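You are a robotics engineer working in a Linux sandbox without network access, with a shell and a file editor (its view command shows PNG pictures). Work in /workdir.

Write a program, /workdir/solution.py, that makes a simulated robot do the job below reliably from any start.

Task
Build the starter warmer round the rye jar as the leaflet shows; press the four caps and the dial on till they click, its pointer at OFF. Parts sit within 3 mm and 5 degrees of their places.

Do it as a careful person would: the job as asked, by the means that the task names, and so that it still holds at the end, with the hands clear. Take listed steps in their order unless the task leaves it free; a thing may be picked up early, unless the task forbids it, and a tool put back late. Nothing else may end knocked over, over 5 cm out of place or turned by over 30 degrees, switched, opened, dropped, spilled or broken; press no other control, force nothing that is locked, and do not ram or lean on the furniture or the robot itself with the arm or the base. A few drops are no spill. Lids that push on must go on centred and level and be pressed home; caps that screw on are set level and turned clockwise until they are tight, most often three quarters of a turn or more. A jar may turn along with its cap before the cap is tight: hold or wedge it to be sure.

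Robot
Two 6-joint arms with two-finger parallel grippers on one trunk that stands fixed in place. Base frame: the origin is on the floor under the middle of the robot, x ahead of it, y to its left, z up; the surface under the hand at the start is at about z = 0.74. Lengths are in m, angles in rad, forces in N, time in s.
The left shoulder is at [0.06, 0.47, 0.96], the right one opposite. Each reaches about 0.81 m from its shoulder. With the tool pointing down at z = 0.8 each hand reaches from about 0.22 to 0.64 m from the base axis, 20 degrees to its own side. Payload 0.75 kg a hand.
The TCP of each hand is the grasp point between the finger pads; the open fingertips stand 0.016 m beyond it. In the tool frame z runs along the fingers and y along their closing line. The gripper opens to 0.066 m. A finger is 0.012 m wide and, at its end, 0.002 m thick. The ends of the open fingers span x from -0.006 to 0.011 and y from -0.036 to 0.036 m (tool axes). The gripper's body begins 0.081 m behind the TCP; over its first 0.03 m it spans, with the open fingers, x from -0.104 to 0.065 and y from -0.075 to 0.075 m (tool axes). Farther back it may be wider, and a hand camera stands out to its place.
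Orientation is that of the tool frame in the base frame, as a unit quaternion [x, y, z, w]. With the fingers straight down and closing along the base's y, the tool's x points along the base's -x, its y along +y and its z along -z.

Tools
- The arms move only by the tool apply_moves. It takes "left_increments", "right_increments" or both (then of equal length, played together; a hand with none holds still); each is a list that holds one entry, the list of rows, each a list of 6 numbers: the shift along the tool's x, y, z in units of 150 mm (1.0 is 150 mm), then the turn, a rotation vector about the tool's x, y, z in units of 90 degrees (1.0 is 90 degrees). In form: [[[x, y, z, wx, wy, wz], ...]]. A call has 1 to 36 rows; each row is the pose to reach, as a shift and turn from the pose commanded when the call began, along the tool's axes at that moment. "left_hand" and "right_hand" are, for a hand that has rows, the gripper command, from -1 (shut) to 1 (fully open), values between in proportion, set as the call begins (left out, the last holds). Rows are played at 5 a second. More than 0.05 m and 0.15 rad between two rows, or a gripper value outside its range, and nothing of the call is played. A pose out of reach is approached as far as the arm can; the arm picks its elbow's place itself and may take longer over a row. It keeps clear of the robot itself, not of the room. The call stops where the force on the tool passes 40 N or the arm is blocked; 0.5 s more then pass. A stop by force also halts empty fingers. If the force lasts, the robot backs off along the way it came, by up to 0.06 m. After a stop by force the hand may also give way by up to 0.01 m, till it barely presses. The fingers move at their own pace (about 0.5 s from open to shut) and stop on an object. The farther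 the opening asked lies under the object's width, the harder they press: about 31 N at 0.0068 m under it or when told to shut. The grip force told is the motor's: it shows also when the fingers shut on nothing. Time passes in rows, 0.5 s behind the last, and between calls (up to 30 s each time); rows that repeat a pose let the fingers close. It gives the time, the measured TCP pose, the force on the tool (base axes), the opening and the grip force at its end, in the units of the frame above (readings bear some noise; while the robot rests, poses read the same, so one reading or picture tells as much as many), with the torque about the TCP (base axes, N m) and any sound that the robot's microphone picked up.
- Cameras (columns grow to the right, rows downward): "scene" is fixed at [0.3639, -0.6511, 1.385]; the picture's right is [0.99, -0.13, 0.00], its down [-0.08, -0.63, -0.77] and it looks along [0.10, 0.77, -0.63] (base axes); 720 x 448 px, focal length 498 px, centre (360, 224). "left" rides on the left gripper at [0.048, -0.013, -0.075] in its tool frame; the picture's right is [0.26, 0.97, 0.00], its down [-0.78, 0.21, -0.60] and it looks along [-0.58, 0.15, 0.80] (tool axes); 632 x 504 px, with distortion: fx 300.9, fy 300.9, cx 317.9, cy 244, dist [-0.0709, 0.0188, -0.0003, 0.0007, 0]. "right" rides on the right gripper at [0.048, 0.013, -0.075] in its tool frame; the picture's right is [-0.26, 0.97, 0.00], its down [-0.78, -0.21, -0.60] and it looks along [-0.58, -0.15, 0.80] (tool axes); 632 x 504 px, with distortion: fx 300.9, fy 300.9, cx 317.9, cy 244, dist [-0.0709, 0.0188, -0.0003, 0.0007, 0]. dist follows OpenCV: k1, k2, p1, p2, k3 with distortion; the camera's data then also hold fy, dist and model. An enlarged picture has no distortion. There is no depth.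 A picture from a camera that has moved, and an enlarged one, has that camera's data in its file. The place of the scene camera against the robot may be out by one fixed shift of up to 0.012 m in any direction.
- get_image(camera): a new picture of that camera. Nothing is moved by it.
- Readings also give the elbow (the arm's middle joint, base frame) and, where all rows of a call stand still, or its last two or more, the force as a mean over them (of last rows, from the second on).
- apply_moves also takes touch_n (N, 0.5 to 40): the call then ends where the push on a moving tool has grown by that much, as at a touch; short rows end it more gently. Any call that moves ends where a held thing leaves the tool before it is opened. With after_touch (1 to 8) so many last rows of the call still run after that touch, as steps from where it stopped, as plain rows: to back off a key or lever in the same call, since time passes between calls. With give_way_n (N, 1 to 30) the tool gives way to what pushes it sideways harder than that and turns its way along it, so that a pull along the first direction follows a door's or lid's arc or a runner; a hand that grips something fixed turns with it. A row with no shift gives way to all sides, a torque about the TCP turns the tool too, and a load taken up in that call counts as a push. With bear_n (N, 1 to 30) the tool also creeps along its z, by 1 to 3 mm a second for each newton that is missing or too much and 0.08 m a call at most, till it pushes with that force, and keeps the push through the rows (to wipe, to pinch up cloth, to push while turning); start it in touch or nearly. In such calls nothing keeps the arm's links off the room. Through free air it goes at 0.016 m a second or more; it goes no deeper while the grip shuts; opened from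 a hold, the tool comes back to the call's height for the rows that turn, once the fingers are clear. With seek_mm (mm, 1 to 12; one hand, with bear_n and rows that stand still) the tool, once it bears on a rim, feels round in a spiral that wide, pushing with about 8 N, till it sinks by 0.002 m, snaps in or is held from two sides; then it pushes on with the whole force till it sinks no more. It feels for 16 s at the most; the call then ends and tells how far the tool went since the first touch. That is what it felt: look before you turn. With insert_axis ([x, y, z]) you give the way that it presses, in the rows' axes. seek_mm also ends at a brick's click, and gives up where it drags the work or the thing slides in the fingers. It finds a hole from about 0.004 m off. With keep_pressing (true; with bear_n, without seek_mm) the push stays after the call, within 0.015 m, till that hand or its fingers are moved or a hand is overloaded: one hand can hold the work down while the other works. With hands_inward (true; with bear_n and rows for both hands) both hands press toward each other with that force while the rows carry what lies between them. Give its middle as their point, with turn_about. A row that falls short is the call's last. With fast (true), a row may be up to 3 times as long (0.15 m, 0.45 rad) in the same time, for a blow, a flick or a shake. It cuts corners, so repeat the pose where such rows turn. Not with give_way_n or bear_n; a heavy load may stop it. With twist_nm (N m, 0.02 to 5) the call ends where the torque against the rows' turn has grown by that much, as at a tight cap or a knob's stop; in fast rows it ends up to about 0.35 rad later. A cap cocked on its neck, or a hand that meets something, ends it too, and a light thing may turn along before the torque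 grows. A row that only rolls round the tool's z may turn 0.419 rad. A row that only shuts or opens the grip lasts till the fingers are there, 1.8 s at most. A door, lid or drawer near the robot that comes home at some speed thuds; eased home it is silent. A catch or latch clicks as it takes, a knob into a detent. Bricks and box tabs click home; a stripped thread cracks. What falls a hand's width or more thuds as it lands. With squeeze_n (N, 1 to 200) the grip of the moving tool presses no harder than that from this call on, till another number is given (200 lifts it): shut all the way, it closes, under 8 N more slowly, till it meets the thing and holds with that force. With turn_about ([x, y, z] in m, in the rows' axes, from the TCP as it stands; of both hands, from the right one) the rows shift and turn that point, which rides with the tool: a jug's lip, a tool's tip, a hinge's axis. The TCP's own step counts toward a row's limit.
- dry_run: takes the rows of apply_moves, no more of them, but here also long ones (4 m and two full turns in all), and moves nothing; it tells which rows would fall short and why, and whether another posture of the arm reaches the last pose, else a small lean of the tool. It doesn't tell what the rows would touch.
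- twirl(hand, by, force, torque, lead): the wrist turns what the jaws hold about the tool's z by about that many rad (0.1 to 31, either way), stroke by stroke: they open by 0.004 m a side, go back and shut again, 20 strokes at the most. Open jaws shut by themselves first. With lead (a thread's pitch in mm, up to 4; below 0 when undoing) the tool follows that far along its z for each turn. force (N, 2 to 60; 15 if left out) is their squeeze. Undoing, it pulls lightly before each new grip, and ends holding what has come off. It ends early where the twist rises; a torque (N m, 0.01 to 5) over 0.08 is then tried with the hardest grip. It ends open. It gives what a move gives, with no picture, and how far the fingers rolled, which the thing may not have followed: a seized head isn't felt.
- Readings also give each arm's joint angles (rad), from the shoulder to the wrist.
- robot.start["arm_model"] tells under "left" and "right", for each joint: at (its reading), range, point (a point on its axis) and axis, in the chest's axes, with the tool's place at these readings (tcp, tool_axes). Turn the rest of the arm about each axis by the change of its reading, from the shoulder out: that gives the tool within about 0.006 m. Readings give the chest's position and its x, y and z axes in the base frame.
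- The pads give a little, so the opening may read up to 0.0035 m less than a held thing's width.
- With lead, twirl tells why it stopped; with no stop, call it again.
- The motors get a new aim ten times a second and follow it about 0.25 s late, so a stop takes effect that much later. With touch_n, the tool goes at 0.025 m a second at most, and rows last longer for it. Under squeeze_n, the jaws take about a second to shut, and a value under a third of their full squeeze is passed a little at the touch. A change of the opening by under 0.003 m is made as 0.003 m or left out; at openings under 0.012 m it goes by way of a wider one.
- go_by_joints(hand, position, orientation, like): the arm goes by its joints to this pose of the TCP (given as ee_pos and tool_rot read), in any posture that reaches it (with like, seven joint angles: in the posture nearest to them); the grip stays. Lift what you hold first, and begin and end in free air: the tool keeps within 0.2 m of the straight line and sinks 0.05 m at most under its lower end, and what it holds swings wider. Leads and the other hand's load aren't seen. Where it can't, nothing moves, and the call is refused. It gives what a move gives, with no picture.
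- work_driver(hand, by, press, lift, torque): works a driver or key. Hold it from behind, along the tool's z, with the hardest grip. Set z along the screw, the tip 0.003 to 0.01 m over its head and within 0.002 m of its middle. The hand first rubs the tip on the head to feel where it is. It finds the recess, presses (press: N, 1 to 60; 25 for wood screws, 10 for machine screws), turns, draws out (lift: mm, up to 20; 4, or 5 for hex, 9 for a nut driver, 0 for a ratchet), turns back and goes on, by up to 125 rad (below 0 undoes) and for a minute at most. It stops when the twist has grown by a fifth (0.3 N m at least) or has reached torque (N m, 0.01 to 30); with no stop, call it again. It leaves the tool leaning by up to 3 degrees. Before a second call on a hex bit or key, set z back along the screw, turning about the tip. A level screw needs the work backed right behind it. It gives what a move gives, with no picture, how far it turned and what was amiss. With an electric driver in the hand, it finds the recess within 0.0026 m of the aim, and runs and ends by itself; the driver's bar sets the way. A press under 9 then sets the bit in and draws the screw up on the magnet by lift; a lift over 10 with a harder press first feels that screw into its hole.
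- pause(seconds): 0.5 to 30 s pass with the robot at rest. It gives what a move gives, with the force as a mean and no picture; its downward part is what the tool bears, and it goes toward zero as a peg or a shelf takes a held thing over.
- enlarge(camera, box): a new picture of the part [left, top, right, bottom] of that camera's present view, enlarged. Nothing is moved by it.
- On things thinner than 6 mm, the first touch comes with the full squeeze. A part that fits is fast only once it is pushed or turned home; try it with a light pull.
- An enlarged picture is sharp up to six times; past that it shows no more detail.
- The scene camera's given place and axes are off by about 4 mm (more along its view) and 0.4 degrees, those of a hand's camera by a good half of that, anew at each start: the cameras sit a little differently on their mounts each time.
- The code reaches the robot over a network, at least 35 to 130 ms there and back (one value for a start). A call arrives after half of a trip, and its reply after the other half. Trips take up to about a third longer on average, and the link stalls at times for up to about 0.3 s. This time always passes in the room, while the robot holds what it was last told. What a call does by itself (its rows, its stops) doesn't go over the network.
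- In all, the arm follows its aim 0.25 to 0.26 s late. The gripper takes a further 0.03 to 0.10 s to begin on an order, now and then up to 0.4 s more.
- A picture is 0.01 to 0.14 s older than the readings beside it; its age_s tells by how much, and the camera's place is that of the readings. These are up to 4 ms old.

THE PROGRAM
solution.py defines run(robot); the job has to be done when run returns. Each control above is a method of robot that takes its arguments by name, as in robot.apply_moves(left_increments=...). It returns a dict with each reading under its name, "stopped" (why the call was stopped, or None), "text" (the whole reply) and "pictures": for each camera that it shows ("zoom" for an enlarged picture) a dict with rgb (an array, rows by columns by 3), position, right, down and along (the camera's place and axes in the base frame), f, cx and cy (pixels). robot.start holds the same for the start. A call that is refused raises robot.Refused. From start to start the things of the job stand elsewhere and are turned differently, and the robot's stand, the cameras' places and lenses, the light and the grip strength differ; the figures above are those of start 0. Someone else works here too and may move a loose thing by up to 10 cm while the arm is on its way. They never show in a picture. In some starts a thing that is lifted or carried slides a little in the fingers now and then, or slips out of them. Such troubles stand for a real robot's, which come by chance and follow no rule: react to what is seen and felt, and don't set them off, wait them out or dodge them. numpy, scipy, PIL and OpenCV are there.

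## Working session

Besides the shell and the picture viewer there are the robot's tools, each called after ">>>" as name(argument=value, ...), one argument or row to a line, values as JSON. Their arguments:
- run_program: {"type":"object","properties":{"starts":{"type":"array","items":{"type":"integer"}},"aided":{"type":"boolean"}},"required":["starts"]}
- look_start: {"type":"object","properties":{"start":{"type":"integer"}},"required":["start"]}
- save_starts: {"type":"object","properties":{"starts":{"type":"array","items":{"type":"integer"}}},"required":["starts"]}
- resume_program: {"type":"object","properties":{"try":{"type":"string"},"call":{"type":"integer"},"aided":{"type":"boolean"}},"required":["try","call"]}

Start 0 reads:
time_s: 0.0
left_ee_pos: [0.3509, 0.2286, 1.0848]
left_tool_rot: [0.0, 1.0, 0.004, -0.004]
left_wrist_force: [0.1, 0.1, 0.7]
left_ft_torque: [0.03, 0.0, 0.02]
left_opening: 0.066
left_grasp_force: 0.1
left_joint angles: [0.693, 0.075, 0.0, 1.396, 0.0, 1.684, 0.691]
left_elbow: [0.1232, 0.418, 1.255]
right_ee_pos: [0.3353, -0.1136, 1.0421]
right_tool_rot: [-0.001, 1.0, -0.005, -0.003]
right_wrist_force: [0.8, 0.0, 0.3]
right_ft_torque: [0.0, 0.01, 0.02]
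right_opening: 0.066
right_grasp_force: 0.1
right_joint angles: [0.913, 0.33, 0.0, 1.183, 0.0, 1.642, 0.911]
right_elbow: [0.1542, -0.3478, 1.2238]
chest position: [-0.0001, 0.0001, 0.9599]
chest axes: [[1.0, 0.0, 0.0], [0.0, 1.0, 0.0], [0.0, 0.0, 1.0]]
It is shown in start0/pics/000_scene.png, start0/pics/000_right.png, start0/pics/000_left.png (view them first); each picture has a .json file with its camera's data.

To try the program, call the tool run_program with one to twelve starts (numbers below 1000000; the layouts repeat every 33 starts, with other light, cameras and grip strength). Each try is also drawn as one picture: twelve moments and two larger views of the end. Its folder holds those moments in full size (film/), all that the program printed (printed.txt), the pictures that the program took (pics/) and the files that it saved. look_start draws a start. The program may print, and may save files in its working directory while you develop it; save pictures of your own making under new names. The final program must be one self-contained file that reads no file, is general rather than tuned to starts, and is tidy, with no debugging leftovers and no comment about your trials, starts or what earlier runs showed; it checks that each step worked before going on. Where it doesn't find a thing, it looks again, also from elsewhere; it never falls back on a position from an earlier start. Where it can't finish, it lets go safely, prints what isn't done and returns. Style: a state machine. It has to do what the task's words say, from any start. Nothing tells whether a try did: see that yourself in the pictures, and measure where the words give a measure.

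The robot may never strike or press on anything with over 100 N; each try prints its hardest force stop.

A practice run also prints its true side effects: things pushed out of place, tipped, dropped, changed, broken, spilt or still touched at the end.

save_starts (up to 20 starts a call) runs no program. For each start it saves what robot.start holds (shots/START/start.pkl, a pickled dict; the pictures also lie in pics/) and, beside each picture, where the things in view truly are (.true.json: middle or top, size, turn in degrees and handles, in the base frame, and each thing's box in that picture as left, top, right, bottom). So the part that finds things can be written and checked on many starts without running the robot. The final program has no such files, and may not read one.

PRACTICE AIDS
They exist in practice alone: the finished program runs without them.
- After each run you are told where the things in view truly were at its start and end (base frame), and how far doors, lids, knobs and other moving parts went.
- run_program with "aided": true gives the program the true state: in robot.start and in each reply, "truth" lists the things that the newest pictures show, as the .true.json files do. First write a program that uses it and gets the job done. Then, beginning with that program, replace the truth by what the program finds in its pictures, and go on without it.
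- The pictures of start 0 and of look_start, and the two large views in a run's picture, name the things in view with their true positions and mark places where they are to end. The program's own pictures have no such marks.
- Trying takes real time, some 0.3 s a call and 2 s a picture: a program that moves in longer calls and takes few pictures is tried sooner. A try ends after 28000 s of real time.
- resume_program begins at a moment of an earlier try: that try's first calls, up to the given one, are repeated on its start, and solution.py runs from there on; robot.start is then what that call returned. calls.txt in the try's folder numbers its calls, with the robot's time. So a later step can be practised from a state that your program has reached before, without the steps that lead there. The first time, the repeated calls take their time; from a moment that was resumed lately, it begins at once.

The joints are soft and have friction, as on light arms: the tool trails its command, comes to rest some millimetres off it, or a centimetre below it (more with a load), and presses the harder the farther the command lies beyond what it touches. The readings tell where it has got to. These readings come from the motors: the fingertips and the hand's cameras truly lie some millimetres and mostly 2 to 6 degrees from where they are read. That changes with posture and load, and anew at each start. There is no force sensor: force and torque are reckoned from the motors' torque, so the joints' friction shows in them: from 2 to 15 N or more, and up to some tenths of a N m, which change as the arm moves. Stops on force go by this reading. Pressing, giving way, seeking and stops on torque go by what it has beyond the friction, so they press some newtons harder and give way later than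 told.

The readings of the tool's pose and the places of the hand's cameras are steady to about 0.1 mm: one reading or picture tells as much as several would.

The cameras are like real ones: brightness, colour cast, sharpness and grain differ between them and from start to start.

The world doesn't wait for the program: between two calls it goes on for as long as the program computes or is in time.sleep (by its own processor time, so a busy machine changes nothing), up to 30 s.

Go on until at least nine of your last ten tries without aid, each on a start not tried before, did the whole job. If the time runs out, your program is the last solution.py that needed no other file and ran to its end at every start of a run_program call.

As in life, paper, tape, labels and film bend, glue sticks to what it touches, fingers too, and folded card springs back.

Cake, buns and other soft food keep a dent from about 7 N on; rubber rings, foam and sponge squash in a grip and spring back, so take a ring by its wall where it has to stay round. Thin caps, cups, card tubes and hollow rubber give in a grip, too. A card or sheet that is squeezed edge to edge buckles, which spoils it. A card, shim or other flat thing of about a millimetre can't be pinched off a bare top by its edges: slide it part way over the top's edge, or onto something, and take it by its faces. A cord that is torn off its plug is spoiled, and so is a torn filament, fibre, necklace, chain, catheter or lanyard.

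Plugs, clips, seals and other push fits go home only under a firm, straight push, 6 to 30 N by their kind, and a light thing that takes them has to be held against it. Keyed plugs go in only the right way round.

```bash
cd /workdir; ls -laR . | head -50; cat start0/pics/*.json; nproc; free -g; python3 -V
```

```text
.:
total 16
drwxr-xr-x  4 agent agent 4096 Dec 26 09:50 .
drwxr-xr-x 22 root  root  4096 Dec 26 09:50 ..
drwxr-xr-x  2 agent agent 4096 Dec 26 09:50 pics
drwxr-xr-x  3 agent agent 4096 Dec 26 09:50 start0

./pics:
total 8
drwxr-xr-x 2 agent agent 4096 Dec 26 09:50 .
drwxr-xr-x 4 agent agent 4096 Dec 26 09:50 ..

./start0:
total 12
drwxr-xr-x 3 agent agent 4096 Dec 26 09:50 .
drwxr-xr-x 4 agent agent 4096 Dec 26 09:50 ..
drwxr-xr-x 2 agent agent 4096 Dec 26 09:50 pics

./start0/pics:
total 1324
drwxr-xr-x 2 agent agent   4096 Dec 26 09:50 .
drwxr-xr-x 3 agent agent   4096 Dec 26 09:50 ..
-rw-r--r-- 1 agent agent    274 Jan  1  1970 000_left.json
-rw-r--r-- 1 agent agent 394550 Jan  1  1970 000_left.png
-rw-r--r-- 1 agent agent    280 Jan  1  1970 000_right.json
-rw-r--r-- 1 agent agent 473454 Jan  1  1970 000_right.png
-rw-r--r-- 1 agent agent    196 Jan  1  1970 000_scene.json
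-rw-r--r-- 1 agent agent 459466 Jan  1  1970 000_scene.png
{"position": [0.3035, 0.2155, 1.1596], "right": [-0.2557, 0.9667, 0.0113], "down": [0.7813, 0.1998, 0.5913], "along": [0.5694, 0.16, -0.8064], "f": 300.9, "cx": 317.9, "cy": 244.0, "fy": 300.9, "dist": [-0.0709, 0.0188, -0.0003, 0.0007, 0], "model": "radial", "age_s": 0.05}{"position": [0.2885, -0.1005, 1.1174], "right": [0.2546, 0.9669, -0.0111], "down": [0.7804, -0.1988, 0.5928], "along": [0.5711, -0.1596, -0.8052], "f": 300.9, "cx": 317.9, "cy": 244.0, "fy": 300.9, "dist": [-0.0709, 0.0188, -0.0003, 0.0007, 0], "model": "radial", "age_s": 0.021}{"position": [0.3639, -0.6511, 1.385], "right": [0.992, -0.1262, 0.0], "down": [-0.0797, -0.627, -0.7749], "along": [0.0978, 0.7687, -0.6321], "f": 497.5, "cx": 360.0, "cy": 224.0, "age_s": 0.089}2
               total        used        free      shared  buff/cache   available
Mem:               3           0           3           0           0           3
Swap:              0           0           0
Python 3.13.15
```

View /workdir/start0/pics/000_scene.png

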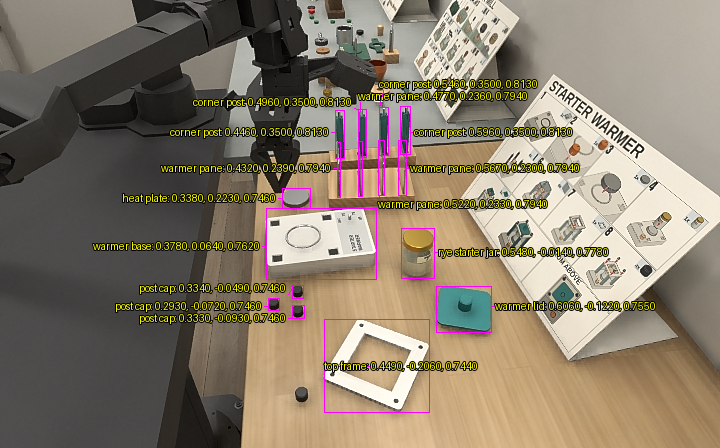

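View /workdir/start0/pics/000_right.png

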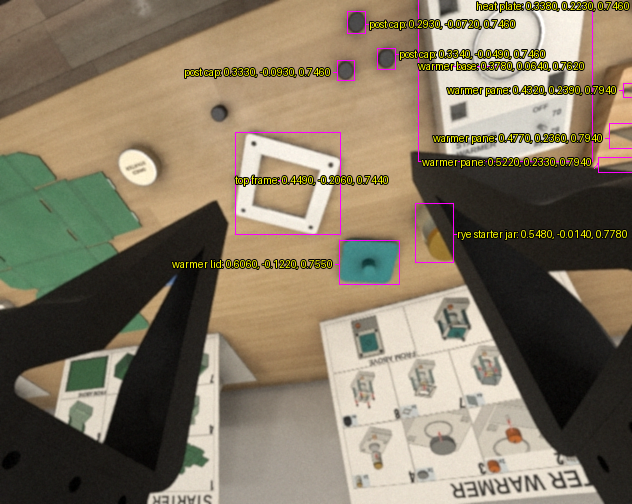

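View /workdir/start0/pics/000_left.png

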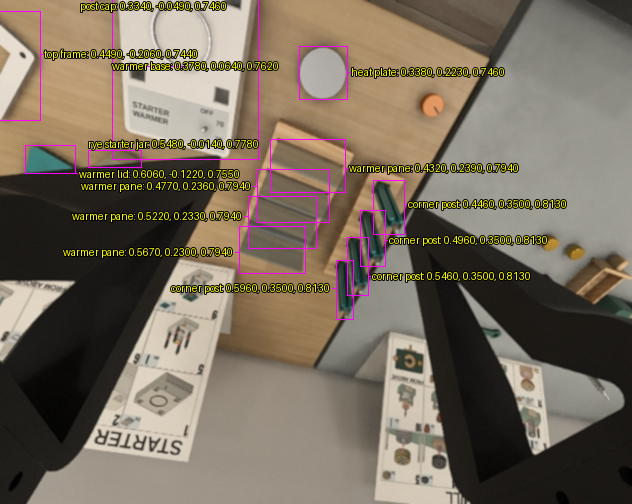

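>>> save_starts(
  starts=[0,1,2,3,4,5,6,7,8,9,10,11,12,13,14,15,16,17,18,19],
)

```text
shots/0: start.pkl, pics/000_scene.true.json, pics/000_right.true.json, pics/000_left.true.json
shots/1: start.pkl, pics/000_scene.true.json, pics/000_right.true.json, pics/000_left.true.json
shots/2: start.pkl, pics/000_scene.true.json, pics/000_right.true.json, pics/000_left.true.json
shots/3: start.pkl, pics/000_scene.true.json, pics/000_right.true.json, pics/000_left.true.json
shots/4: start.pkl, pics/000_scene.true.json, pics/000_right.true.json, pics/000_left.true.json
shots/5: start.pkl, pics/000_scene.true.json, pics/000_right.true.json, pics/000_left.true.json
shots/6: start.pkl, pics/000_scene.true.json, pics/000_right.true.json, pics/000_left.true.json
shots/7: start.pkl, pics/000_scene.true.json, pics/000_right.true.json, pics/000_left.true.json
shots/8: start.pkl, pics/000_scene.true.json, pics/000_right.true.json, pics/000_left.true.json
shots/9: start.pkl, pics/000_scene.true.json, pics/000_right.true.json, pics/000_left.true.json
shots/10: start.pkl, pics/000_scene.true.json, pics/000_right.true.json, pics/000_left.true.json
shots/11: start.pkl, pics/000_scene.true.json, pics/000_right.true.json, pics/000_left.true.json
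shots/12: start.pkl, pics/000_scene.true.json, pics/000_right.true.json, pics/000_left.true.json
shots/13: start.pkl, pics/000_scene.true.json, pics/000_right.true.json, pics/000_left.true.json
shots/14: start.pkl, pics/000_scene.true.json, pics/000_right.true.json, pics/000_left.true.json
shots/15: start.pkl, pics/000_scene.true.json, pics/000_right.true.json, pics/000_left.true.json
shots/16: start.pkl, pics/000_scene.true.json, pics/000_right.true.json, pics/000_left.true.json
shots/17: start.pkl, pics/000_scene.true.json, pics/000_right.true.json, pics/000_left.true.json
shots/18: start.pkl, pics/000_scene.true.json, pics/000_right.true.json, pics/000_left.true.json
shots/19: start.pkl, pics/000_scene.true.json, pics/000_right.true.json, pics/000_left.true.json
```

```bash
cd /workdir; cat > solution.py <<'EOF'
import numpy as np, pickle
from PIL import Image
def run(robot):
    print({k:(v if k!='pictures' else list(v)) for k,v in robot.start.items()})
    boxes=[[450,60,720,370],[500,70,620,190],[580,110,700,230],[460,150,580,270],[540,170,660,290],[600,160,720,280],[520,240,640,360],[250,170,390,290],[310,90,430,210],[310,270,500,420]]
    for b in boxes:
        r=robot.enlarge(camera='scene',box=b)
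        print(r['text'])
        print({k:v for k,v in r['pictures']['zoom'].items() if k!='rgb'}, r['pictures']['zoom']['rgb'].shape)
EOF
```

```text
(no output)
```

>>> run_program(
  starts=[0],
  aided=true,
)

```text
start 0: the program ran to its end; ended at 1 s after 10 calls; force stops 0; side effects: none; picture: runs/002_start0/film.png
truly, at the start (base frame, m): warmer base middle [0.378, 0.064, 0.762], turned 93.0 degrees; heat plate middle [0.338, 0.223, 0.746], turned -98.0 degrees; rye starter jar middle [0.548, -0.014, 0.778], turned 30.0 degrees; corner post middle [0.446, 0.35, 0.813], turned -90.0 degrees; warmer pane middle [0.432, 0.239, 0.794], turned -94.0 degrees; corner post middle [0.496, 0.35, 0.813], turned -90.0 degrees; warmer pane middle [0.477, 0.236, 0.794], turned -94.0 degrees; corner post middle [0.546, 0.35, 0.813], turned -90.0 degrees; warmer pane middle [0.522, 0.233, 0.794], turned -94.0 degrees; corner post middle [0.596, 0.35, 0.813], turned -90.0 degrees; warmer pane middle [0.567, 0.23, 0.794], turned -94.0 degrees; top frame middle [0.449, -0.206, 0.744], turned 148.0 degrees; warmer lid middle [0.606, -0.122, 0.755], turned 71.0 degrees; post cap middle [0.293, -0.072, 0.746], turned -91.0 degrees; post cap middle [0.334, -0.049, 0.746], turned -169.0 degrees; post cap middle [0.333, -0.093, 0.746], turned -34.0 degrees
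truly, at the end (base frame, m): warmer base middle [0.378, 0.064, 0.762], turned 93.0 degrees; heat plate middle [0.338, 0.223, 0.746], turned -98.0 degrees; rye starter jar middle [0.548, -0.014, 0.778], turned 30.0 degrees; corner post middle [0.446, 0.35, 0.813], turned -90.0 degrees; warmer pane middle [0.432, 0.239, 0.794], turned -94.0 degrees; corner post middle [0.496, 0.35, 0.813], turned -90.0 degrees; warmer pane middle [0.477, 0.236, 0.794], turned -94.0 degrees; corner post middle [0.546, 0.35, 0.813], turned -90.0 degrees; warmer pane middle [0.522, 0.233, 0.794], turned -94.0 degrees; corner post middle [0.596, 0.35, 0.813], turned -90.0 degrees; warmer pane middle [0.567, 0.23, 0.794], turned -94.0 degrees; top frame middle [0.449, -0.206, 0.744], turned 148.0 degrees; warmer lid middle [0.606, -0.122, 0.755], turned 71.0 degrees; post cap middle [0.293, -0.072, 0.746], turned -91.0 degrees; post cap middle [0.334, -0.049, 0.746], turned -169.0 degrees; post cap middle [0.333, -0.093, 0.746], turned -34.0 degrees
ng': array([ 0.0978,  0.7687, -0.6321]), 'f': 1857.2, 'cx': -386.7, 'cy': 574.9, 'age_s': 0.081} (448, 720, 3)
3.73 times; it has an f, cx and cy of its own
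{'position': array([ 0.3639, -0.6511,  1.385 ]), 'right': array([ 0.992 , -0.1262,  0.    ]), 'down': array([-0.0797, -0.627 , -0.7749]), 'along': array([ 0.0978,  0.7687, -0.6321]), 'f': 1857.2, 'cx': -624.0, 'cy': 425.6, 'age_s': 0.088} (448, 720, 3)
3.73 times; it has an f, cx and cy of its own
{'position': array([ 0.3639, -0.6511,  1.385 ]), 'right': array([ 0.992 , -0.1262,  0.    ]), 'down': array([-0.0797, -0.627 , -0.7749]), 'along': array([ 0.0978,  0.7687, -0.6321]), 'f': 1857.2, 'cx': -237.3, 'cy': 276.3, 'age_s': 0.074} (448, 720, 3)
3.73 times; it has an f, cx and cy of its own
{'position': array([ 0.3639, -0.6511,  1.385 ]), 'right': array([ 0.992 , -0.1262,  0.    ]), 'down': array([-0.0797, -0.627 , -0.7749]), 'along': array([ 0.0978,  0.7687, -0.6321]), 'f': 1857.2, 'cx': -536.0, 'cy': 201.6, 'age_s': 0.06} (448, 720, 3)
3.73 times; it has an f, cx and cy of its own
{'position': array([ 0.3639, -0.6511,  1.385 ]), 'right': array([ 0.992 , -0.1262,  0.    ]), 'down': array([-0.0797, -0.627 , -0.7749]), 'along': array([ 0.0978,  0.7687, -0.6321]), 'f': 1857.2, 'cx': -624.0, 'cy': 238.9, 'age_s': 0.047} (448, 720, 3)
3.73 times; it has an f, cx and cy of its own
{'position': array([ 0.3639, -0.6511,  1.385 ]), 'right': array([ 0.992 , -0.1262,  0.    ]), 'down': array([-0.0797, -0.627 , -0.7749]), 'along': array([ 0.0978,  0.7687, -0.6321]), 'f': 1857.2, 'cx': -461.3, 'cy': -59.7, 'age_s': 0.063} (448, 720, 3)
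3.73 times; it has an f, cx and cy of its own
{'position': array([ 0.3639, -0.6511,  1.385 ]), 'right': array([ 0.992 , -0.1262,  0.    ]), 'down': array([-0.0797, -0.627 , -0.7749]), 'along': array([ 0.0978,  0.7687, -0.6321]), 'f': 1857.2, 'cx': 509.3, 'cy': 201.6, 'age_s': 0.069} (448, 720, 3)
3.73 times; it has an f, cx and cy of its own
{'position': array([ 0.3639, -0.6511,  1.385 ]), 'right': array([ 0.992 , -0.1262,  0.    ]), 'down': array([-0.0797, -0.627 , -0.7749]), 'along': array([ 0.0978,  0.7687, -0.6321]), 'f': 1857.2, 'cx': 322.7, 'cy': 500.3, 'age_s': 0.056} (448, 720, 3)
2.99 times; it has an f, cx and cy of its own
{'position': array([ 0.3639, -0.6511,  1.385 ]), 'right': array([ 0.992 , -0.1262,  0.    ]), 'down': array([-0.0797, -0.627 , -0.7749]), 'along': array([ 0.0978,  0.7687, -0.6321]), 'f': 1485.8, 'cx': 225.6, 'cy': -137.4, 'age_s': 0.052} (448, 720, 3)
```

```bash
cd /workdir; ls -R runs/002_start0; head -c 9000 runs/002_start0/printed.txt; echo; cat shots/0/pics/000_scene.true.json
```

```text
runs/002_start0:
calls.txt
film
film.png
pics
printed.txt
solution.py

runs/002_start0/film:
00_0s.png
01_0s.png
02_0s.png
03_0s.png
04_0s.png
05_0s.png
06_1s.png
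07_1s.png
08_1s.png
09_1s.png
10_1s.png
11_1s.png

runs/002_start0/pics:
000_left.json
000_left.png
000_right.json
000_right.png
000_scene.json
000_scene.png
001_zoom.json
001_zoom.png
002_zoom.json
002_zoom.png
003_zoom.json
003_zoom.png
004_zoom.json
004_zoom.png
005_zoom.json
005_zoom.png
006_zoom.json
006_zoom.png
007_zoom.json
007_zoom.png
008_zoom.json
008_zoom.png
009_zoom.json
009_zoom.png
010_zoom.json
010_zoom.png
{'stopped': None, 'text': 'time_s: 0.0\nleft_ee_pos: [0.3509, 0.2286, 1.0848]\nleft_tool_rot: [0.0, 1.0, 0.004, -0.004]\nleft_wrist_force: [0.1, 0.1, 0.7]\nleft_ft_torque: [0.03, 0.0, 0.02]\nleft_opening: 0.066\nleft_grasp_force: 0.1\nleft_joint angles: [0.693, 0.075, 0.0, 1.396, 0.0, 1.684, 0.691]\nleft_elbow: [0.1232, 0.418, 1.255]\nright_ee_pos: [0.3353, -0.1136, 1.0421]\nright_tool_rot: [-0.001, 1.0, -0.005, -0.003]\nright_wrist_force: [0.8, 0.0, 0.3]\nright_ft_torque: [0.0, 0.01, 0.02]\nright_opening: 0.066\nright_grasp_force: 0.1\nright_joint angles: [0.913, 0.33, 0.0, 1.183, 0.0, 1.642, 0.911]\nright_elbow: [0.1542, -0.3478, 1.2238]\nchest position: [-0.0001, 0.0001, 0.9599]\nchest axes: [[1.0, 0.0, 0.0], [0.0, 1.0, 0.0], [0.0, 0.0, 1.0]]', 'time_s': 0.0, 'left_ee_pos': [0.3509, 0.2286, 1.0848], 'left_tool_rot': [0.0, 1.0, 0.004, -0.004], 'left_wrist_force': [0.1, 0.1, 0.7], 'left_ft_torque': [0.03, 0.0, 0.02], 'left_opening': 0.066, 'left_grasp_force': 0.1, 'left_joint angles': [0.693, 0.075, 0.0, 1.396, 0.0, 1.684, 0.691], 'left_elbow': [0.1232, 0.418, 1.255], 'right_ee_pos': [0.3353, -0.1136, 1.0421], 'right_tool_rot': [-0.001, 1.0, -0.005, -0.003], 'right_wrist_force': [0.8, 0.0, 0.3], 'right_ft_torque': [0.0, 0.01, 0.02], 'right_opening': 0.066, 'right_grasp_force': 0.1, 'right_joint angles': [0.913, 0.33, 0.0, 1.183, 0.0, 1.642, 0.911], 'right_elbow':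 [0.1542, -0.3478, 1.2238], 'chest position': [-0.0001, 0.0001, 0.9599], 'chest axes': [[1.0, 0.0, 0.0], [0.0, 1.0, 0.0], [0.0, 0.0, 1.0]], 'truth': [{'name': 'warmer base', 'centre': [0.378, 0.064, 0.762], 'size': [0.136, 0.193, 0.044], 'yaw': 93.0, 'tilt': 0, 'foot_top_z': [0.74, 0.784]}, {'name': 'heat plate', 'centre': [0.338, 0.223, 0.746], 'size': [0.058, 0.058, 0.012], 'yaw': -98.0, 'tilt': 0, 'foot_top_z': [0.74, 0.752]}, {'name': 'rye starter jar', 'centre': [0.548, -0.014, 0.778], 'size': [0.054, 0.054, 0.076], 'yaw': 30.0, 'tilt': 0, 'foot_top_z': [0.74, 0.816]}, {'name': 'corner post', 'centre': [0.446, 0.35, 0.813], 'size': [0.016, 0.016, 0.134], 'yaw': -90.0, 'tilt': 0, 'foot_top_z': [0.746, 0.88]}, {'name': 'warmer pane', 'centre': [0.432, 0.239, 0.794], 'size': [0.091, 0.003, 0.096], 'yaw': -94.0, 'tilt': 0, 'foot_top_z': [0.746, 0.842]}, {'name': 'corner post', 'centre': [0.496, 0.35, 0.813], 'size': [0.016, 0.016, 0.134], 'yaw': -90.0, 'tilt': 0, 'foot_top_z': [0.746, 0.88]}, {'name': 'warmer pane', 'centre': [0.477, 0.236, 0.794], 'size': [0.091, 0.003, 0.096], 'yaw': -94.0, 'tilt': 0, 'foot_top_z': [0.746, 0.842]}, {'name': 'corner post', 'centre': [0.546, 0.35, 0.813], 'size': [0.016, 0.016, 0.134], 'yaw': -90.0, 'tilt': 0, 'foot_top_z': [0.746, 0.88]}, {'name': 'warmer pane', 'centre': [0.522, 0.233, 0.794], 'size': [0.091, 0.003, 0.096], 'yaw': -94.0, 'tilt': 0, 'foot_top_z': [0.746, 0.842]}, {'name': 'corner post', 'centre': [0.596, 0.35, 0.813], 'size': [0.016, 0.016, 0.134], 'yaw': -90.0, 'tilt': 0, 'foot_top_z': [0.746, 0.88]}, {'name': 'warmer pane', 'centre': [0.567, 0.23, 0.794], 'size': [0.091, 0.003, 0.096], 'yaw': -94.0, 'tilt': 0, 'foot_top_z': [0.746, 0.842]}, {'name': 'top frame', 'centre': [0.449, -0.206, 0.744], 'size': [0.122, 0.122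, 0.008], 'yaw': 148.0, 'tilt': 0, 'foot_top_z': [0.74, 0.748]}, {'name': 'warmer lid', 'centre': [0.606, -0.122, 0.755], 'size': [0.086, 0.086, 0.03], 'yaw': 71.0, 'tilt': 0, 'foot_top_z': [0.74, 0.77]}, {'name': 'post cap', 'centre': [0.293, -0.072, 0.746], 'size': [0.018, 0.018, 0.013], 'yaw': -91.0, 'tilt': 0, 'foot_top_z': [0.74, 0.753]}, {'name': 'post cap', 'centre': [0.334, -0.049, 0.746], 'size': [0.018, 0.018, 0.013], 'yaw': -169.0, 'tilt': 0, 'foot_top_z': [0.74, 0.753]}, {'name': 'post cap', 'centre': [0.333, -0.093, 0.746], 'size': [0.018, 0.018, 0.013], 'yaw': -34.0, 'tilt': 0, 'foot_top_z': [0.74, 0.753]}], 'pictures': ['scene', 'right', 'left'], 'arm_model': {'left': {'at': [0.69272, 0.0754, 0.0, 1.39557, 0.0, 1.68354, 0.69185], 'range': [[-3.05433, 3.05433], [-1.81514, 1.22173], [0.0, 0.0], [0.03491, 3.10669], [-3.05433, 3.05433], [-1.8326, 2.19911], [-3.05433, 3.05433]], 'point': [[0.06, 0.47, -0.048], [0.06, 0.47, 0.0], [0.06, 0.47, 0.0], [0.1231, 0.4177, 0.2947], [0.2762, 0.2906, 0.3146], [0.3528, 0.227, 0.3246], [0.3517, 0.2279, 0.2199]], 'axis': [[0.0, 0.0, -1.0], [0.6387, 0.7695, 0.0], [0.0, 0.0, 0.0], [0.6387, 0.7695, 0.0], [-0.7656, 0.6355, -0.0998], [0.6387, 0.7695, 0.0], [0.0098, -0.0081, 0.9999]], 'slides': [False, False, False, False, False, False, False], 'tcp': [0.3509, 0.2286, 0.1249], 'tool_axes': [[-1.0, 0.0002, 0.009], [0.0002, 1.0, 0.0081], [-0.009, 0.0081, -0.9999]]}, 'right': {'at': [0.91333, 0.33022, 0.0, 1.18281, -0.00017, 1.64166, 0.91089], 'range': [[-3.05433, 3.05433], [-1.81514, 1.22173], [0.0, 0.0], [0.03491, 3.10669], [-3.05433, 3.05433], [-1.8326, 2.19911], [-3.05433, 3.05433]], 'point': [[0.06, -0.47, -0.0481], [0.06, -0.47, 0.0], [0.06, -0.47, 0.0], [0.1539, -0.3484, 0.2645], [0.2759, -0.1904, 0.276], [0.3369, -0.1113, 0.2818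], [0.3361, -0.1124, 0.177]], 'axis': [[0.0, 0.0, 1.0], [-0.7916, 0.6111, 0.0], [0.0, 0.0, 0.0], [-0.7916, 0.6111, 0.0], [0.6101, 0.7903, 0.0576], [-0.7916, 0.6111, -0.0001], [-0.008, -0.0105, -0.9999]], 'slides': [False, False, False, False, False, False, False], 'tcp': [0.3354, -0.1134, 0.082], 'tool_axes': [[-1.0, -0.0016, 0.0072], [-0.0017, 0.9999, -0.0105], [-0.0072, -0.0105, -0.9999]]}}}
1.45 times; it has an f, cx and cy of its own
{'position': array([ 0.3639, -0.6511,  1.385 ]), 'right': array([ 0.992 , -0.1262,  0.    ]), 'down': array([-0.0797, -0.627 , -0.7749]), 'along': array([ 0.0978,  0.7687, -0.6321]), 'f': 718.9, 'cx': 199.7, 'cy': 237.0, 'age_s': 0.075} (448, 720, 3)
3.73 times; it has an f, cx and cy of its own
{'position': array([ 0.3639, -0.6511,  1.385 ]), 'right': array([ 0.992 , -0.1262,  0.    ]), 'down': array([-0.0797, -0.627 , -0.7749]), 'along': array([ 0.0978,  0.7687, -0.6321]), 'f': 1857.2, 'cx': -386.7, 'cy': 574.9, 'age_s': 0.081} (448, 720, 3)
3.73 times; it has an f, cx and cy of its own
{'position': array([ 0.3639, -0.6511,  1.385 ]), 'right': array([ 0.992 , -0.1262,  0.    ]), 'down': array([-0.0797, -0.627 , -0.7749]), 'along': array([ 0.0978,  0.7687, -0.6321]), 'f': 1857.2, 'cx': -624.0, 'cy': 425.6, 'age_s': 0.088} (448, 720, 3)
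3.73 times; it has an f, cx and cy of its own
{'position': array([ 0.3639, -0.6511,  1.385 ]), 'right': array([ 0.992 , -0.1262,  0.    ]), 'down': array([-0.0797, -0.627 , -0.7749]), 'along': array([ 0.0978,  0.7687, -0.6321]), 'f': 1857.2, 'cx': -237.3, 'cy': 276.3, 'age_s': 0.074} (448, 720, 3)
3.73 times; it has an f, cx and cy of its own
{'position': array([ 0.3639, -0.6511,  1.385 ]), 'right': array([ 0.992 , -0.1262,  0.    ]), 'down': array([-0.0797, -0.627 , -0.7749]), 'along': array([ 0.0978,  0.7687, -0.6321]), 'f': 1857.2, 'cx': -536.0, 'cy': 201.6, 'age_s': 0.06} (448, 720, 3)
3.73 times; it has an f, cx and cy of its own
{'position': array([ 0.3639, -0.6511,  1.385 ]), 'right': array([ 0.992 , -0.1262,  0.    ]), 'down': array([-0.0797, -0.627 , -0.7749]), 'along': array([ 0.0978,  0.7687, -0.6321]), 'f': 1857.2, 'cx': -624.0, 'cy': 238.9, 'age_s': 0.047} (448, 720, 3)
3.73 times; it has an f, cx and cy of its own
{'position': array([ 0.3639, -0.6511,  1.385 ]), 'right': array([ 0.992 , -0.1262,  0.    ]), 'down': array([-0.0797, -0.627 , -0.7749]), 'along': array([ 0.0978,  0.7687, -0.6321]), 'f': 1857.2, 'cx': -461.3, 'cy': -59.7, 'age_s': 0.063} (448, 720, 3)
3.73 times; it has an f, cx and cy of its own
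{'position': array([ 0.3639, -0.6511,  1.385 ]), 'right': array([ 0.992 , -0.1262,  0.    ]), 'down': array([-0.0797, -0.627 , -0.7749]), 'along': array([ 0.0978,  0.7687, -0.6321]), 'f': 1857.2, 'cx': 509.3, 'cy': 201.6, 'age_s': 0.069} (448, 720, 3)
3.73 times; it has an f, cx and cy of its own
{'position': array([ 0.3639, -0.6511,  1.385 ]), 'right': array([ 0.992 , -0.1262,  0.    ]), 'down': array([-0.0797, -0.627 , -0.7749]), 'along': array([ 0.0978,  0.7687, -0.6321]), 'f': 1857.2, 'cx': 322.7, 'cy': 500.3, 'age_s': 0.056} (448, 720, 3)
2.99 times; it has an f, cx and cy of its own
{'position': array([ 0.3639, -0.6511,  1.385 ]), 'right': array([ 0.992 , -0.1262,  0.    ]), 'down': array([-0.0797, -0.627 , -0.7749]), 'along': array([ 0.0978,  0.7687, -0.6321]), 'f': 1485.8, 'cx': 225.6, 'cy': -137.4, 'age_s': 0.052} (448, 720, 3)

{"time_s": 0.0, "things": [{"name": "warmer base", "centre": [0.378, 0.064, 0.762], "size": [0.136, 0.193, 0.044], "yaw": 93.0, "tilt": 0, "foot_top_z": [0.74, 0.784], "box": [266, 208, 376, 279]}, {"name": "heat plate", "centre": [0.338, 0.223, 0.746], "size": [0.058, 0.058, 0.012], "yaw": -98.0, "tilt": 0, "foot_top_z": [0.74, 0.752], "box": [282, 188, 310, 208]}, {"name": "rye starter jar", "centre": [0.548, -0.014, 0.778], "size": [0.054, 0.054, 0.076], "yaw": 30.0, "tilt": 0, "foot_top_z": [0.74, 0.816], "box": [401, 228, 434, 278]}, {"name": "corner post", "centre": [0.446, 0.35, 0.813], "size": [0.016, 0.016, 0.134], "yaw": -90.0, "tilt": 0, "foot_top_z": [0.746, 0.88], "box": [335, 110, 344, 158]}, {"name": "warmer pane", "centre": [0.432, 0.239, 0.794], "size": [0.091, 0.003, 0.096], "yaw": -94.0, "tilt": 0, "foot_top_z": [0.746, 0.842], "box": [337, 142, 340, 197]}, {"name": "corner post", "centre": [0.496, 0.35, 0.813], "size":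 [0.016, 0.016, 0.134], "yaw": -90.0, "tilt": 0, "foot_top_z": [0.746, 0.88], "box": [358, 109, 366, 157]}, {"name": "warmer pane", "centre": [0.477, 0.236, 0.794], "size": [0.091, 0.003, 0.096], "yaw": -94.0, "tilt": 0, "foot_top_z": [0.746, 0.842], "box": [358, 141, 362, 196]}, {"name": "corner post", "centre": [0.546, 0.35, 0.813], "size": [0.016, 0.016, 0.134], "yaw": -90.0, "tilt": 0, "foot_top_z": [0.746, 0.88], "box": [379, 107, 388, 155]}, {"name": "warmer pane", "centre": [0.522, 0.233, 0.794], "size": [0.091, 0.003, 0.096], "yaw": -94.0, "tilt": 0, "foot_top_z": [0.746, 0.842], "box": [378, 140, 384, 195]}, {"name": "corner post", "centre": [0.596, 0.35, 0.813], "size": [0.016, 0.016, 0.134], "yaw": -90.0, "tilt": 0, "foot_top_z": [0.746, 0.88], "box": [400, 106, 410, 154]}, {"name": "warmer pane", "centre": [0.567, 0.23, 0.794], "size": [0.091, 0.003, 0.096], "yaw": -94.0, "tilt": 0, "foot_top_z": [0.746, 0.842], "box": [398, 140, 406, 195]}, {"name": "top frame", "centre": [0.449, -0.206, 0.744], "size": [0.122, 0.122, 0.008], "yaw": 148.0, "tilt": 0, "foot_top_z": [0.74, 0.748], "box": [324, 319, 429, 412]}, {"name": "warmer lid", "centre": [0.606, -0.122, 0.755], "size": [0.086, 0.086, 0.03], "yaw": 71.0, "tilt": 0, "foot_top_z": [0.74, 0.77], "box": [436, 286, 491, 332]}, {"name": "post cap", "centre": [0.293, -0.072, 0.746], "size": [0.018, 0.018, 0.013], "yaw": -91.0, "tilt": 0, "foot_top_z": [0.74, 0.753], "box": [268, 298, 279, 310]}, {"name": "post cap", "centre": [0.334, -0.049, 0.746], "size": [0.018, 0.018, 0.013], "yaw": -169.0, "tilt": 0, "foot_top_z": [0.74, 0.753], "box": [292, 285, 303, 298]}, {"name": "post cap", "centre": [0.333, -0.093, 0.746], "size": [0.018, 0.018, 0.013], "yaw": -34.0, "tilt": 0, "foot_top_z": [0.74, 0.753], "box": [292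, 305, 304, 318]}]}
```

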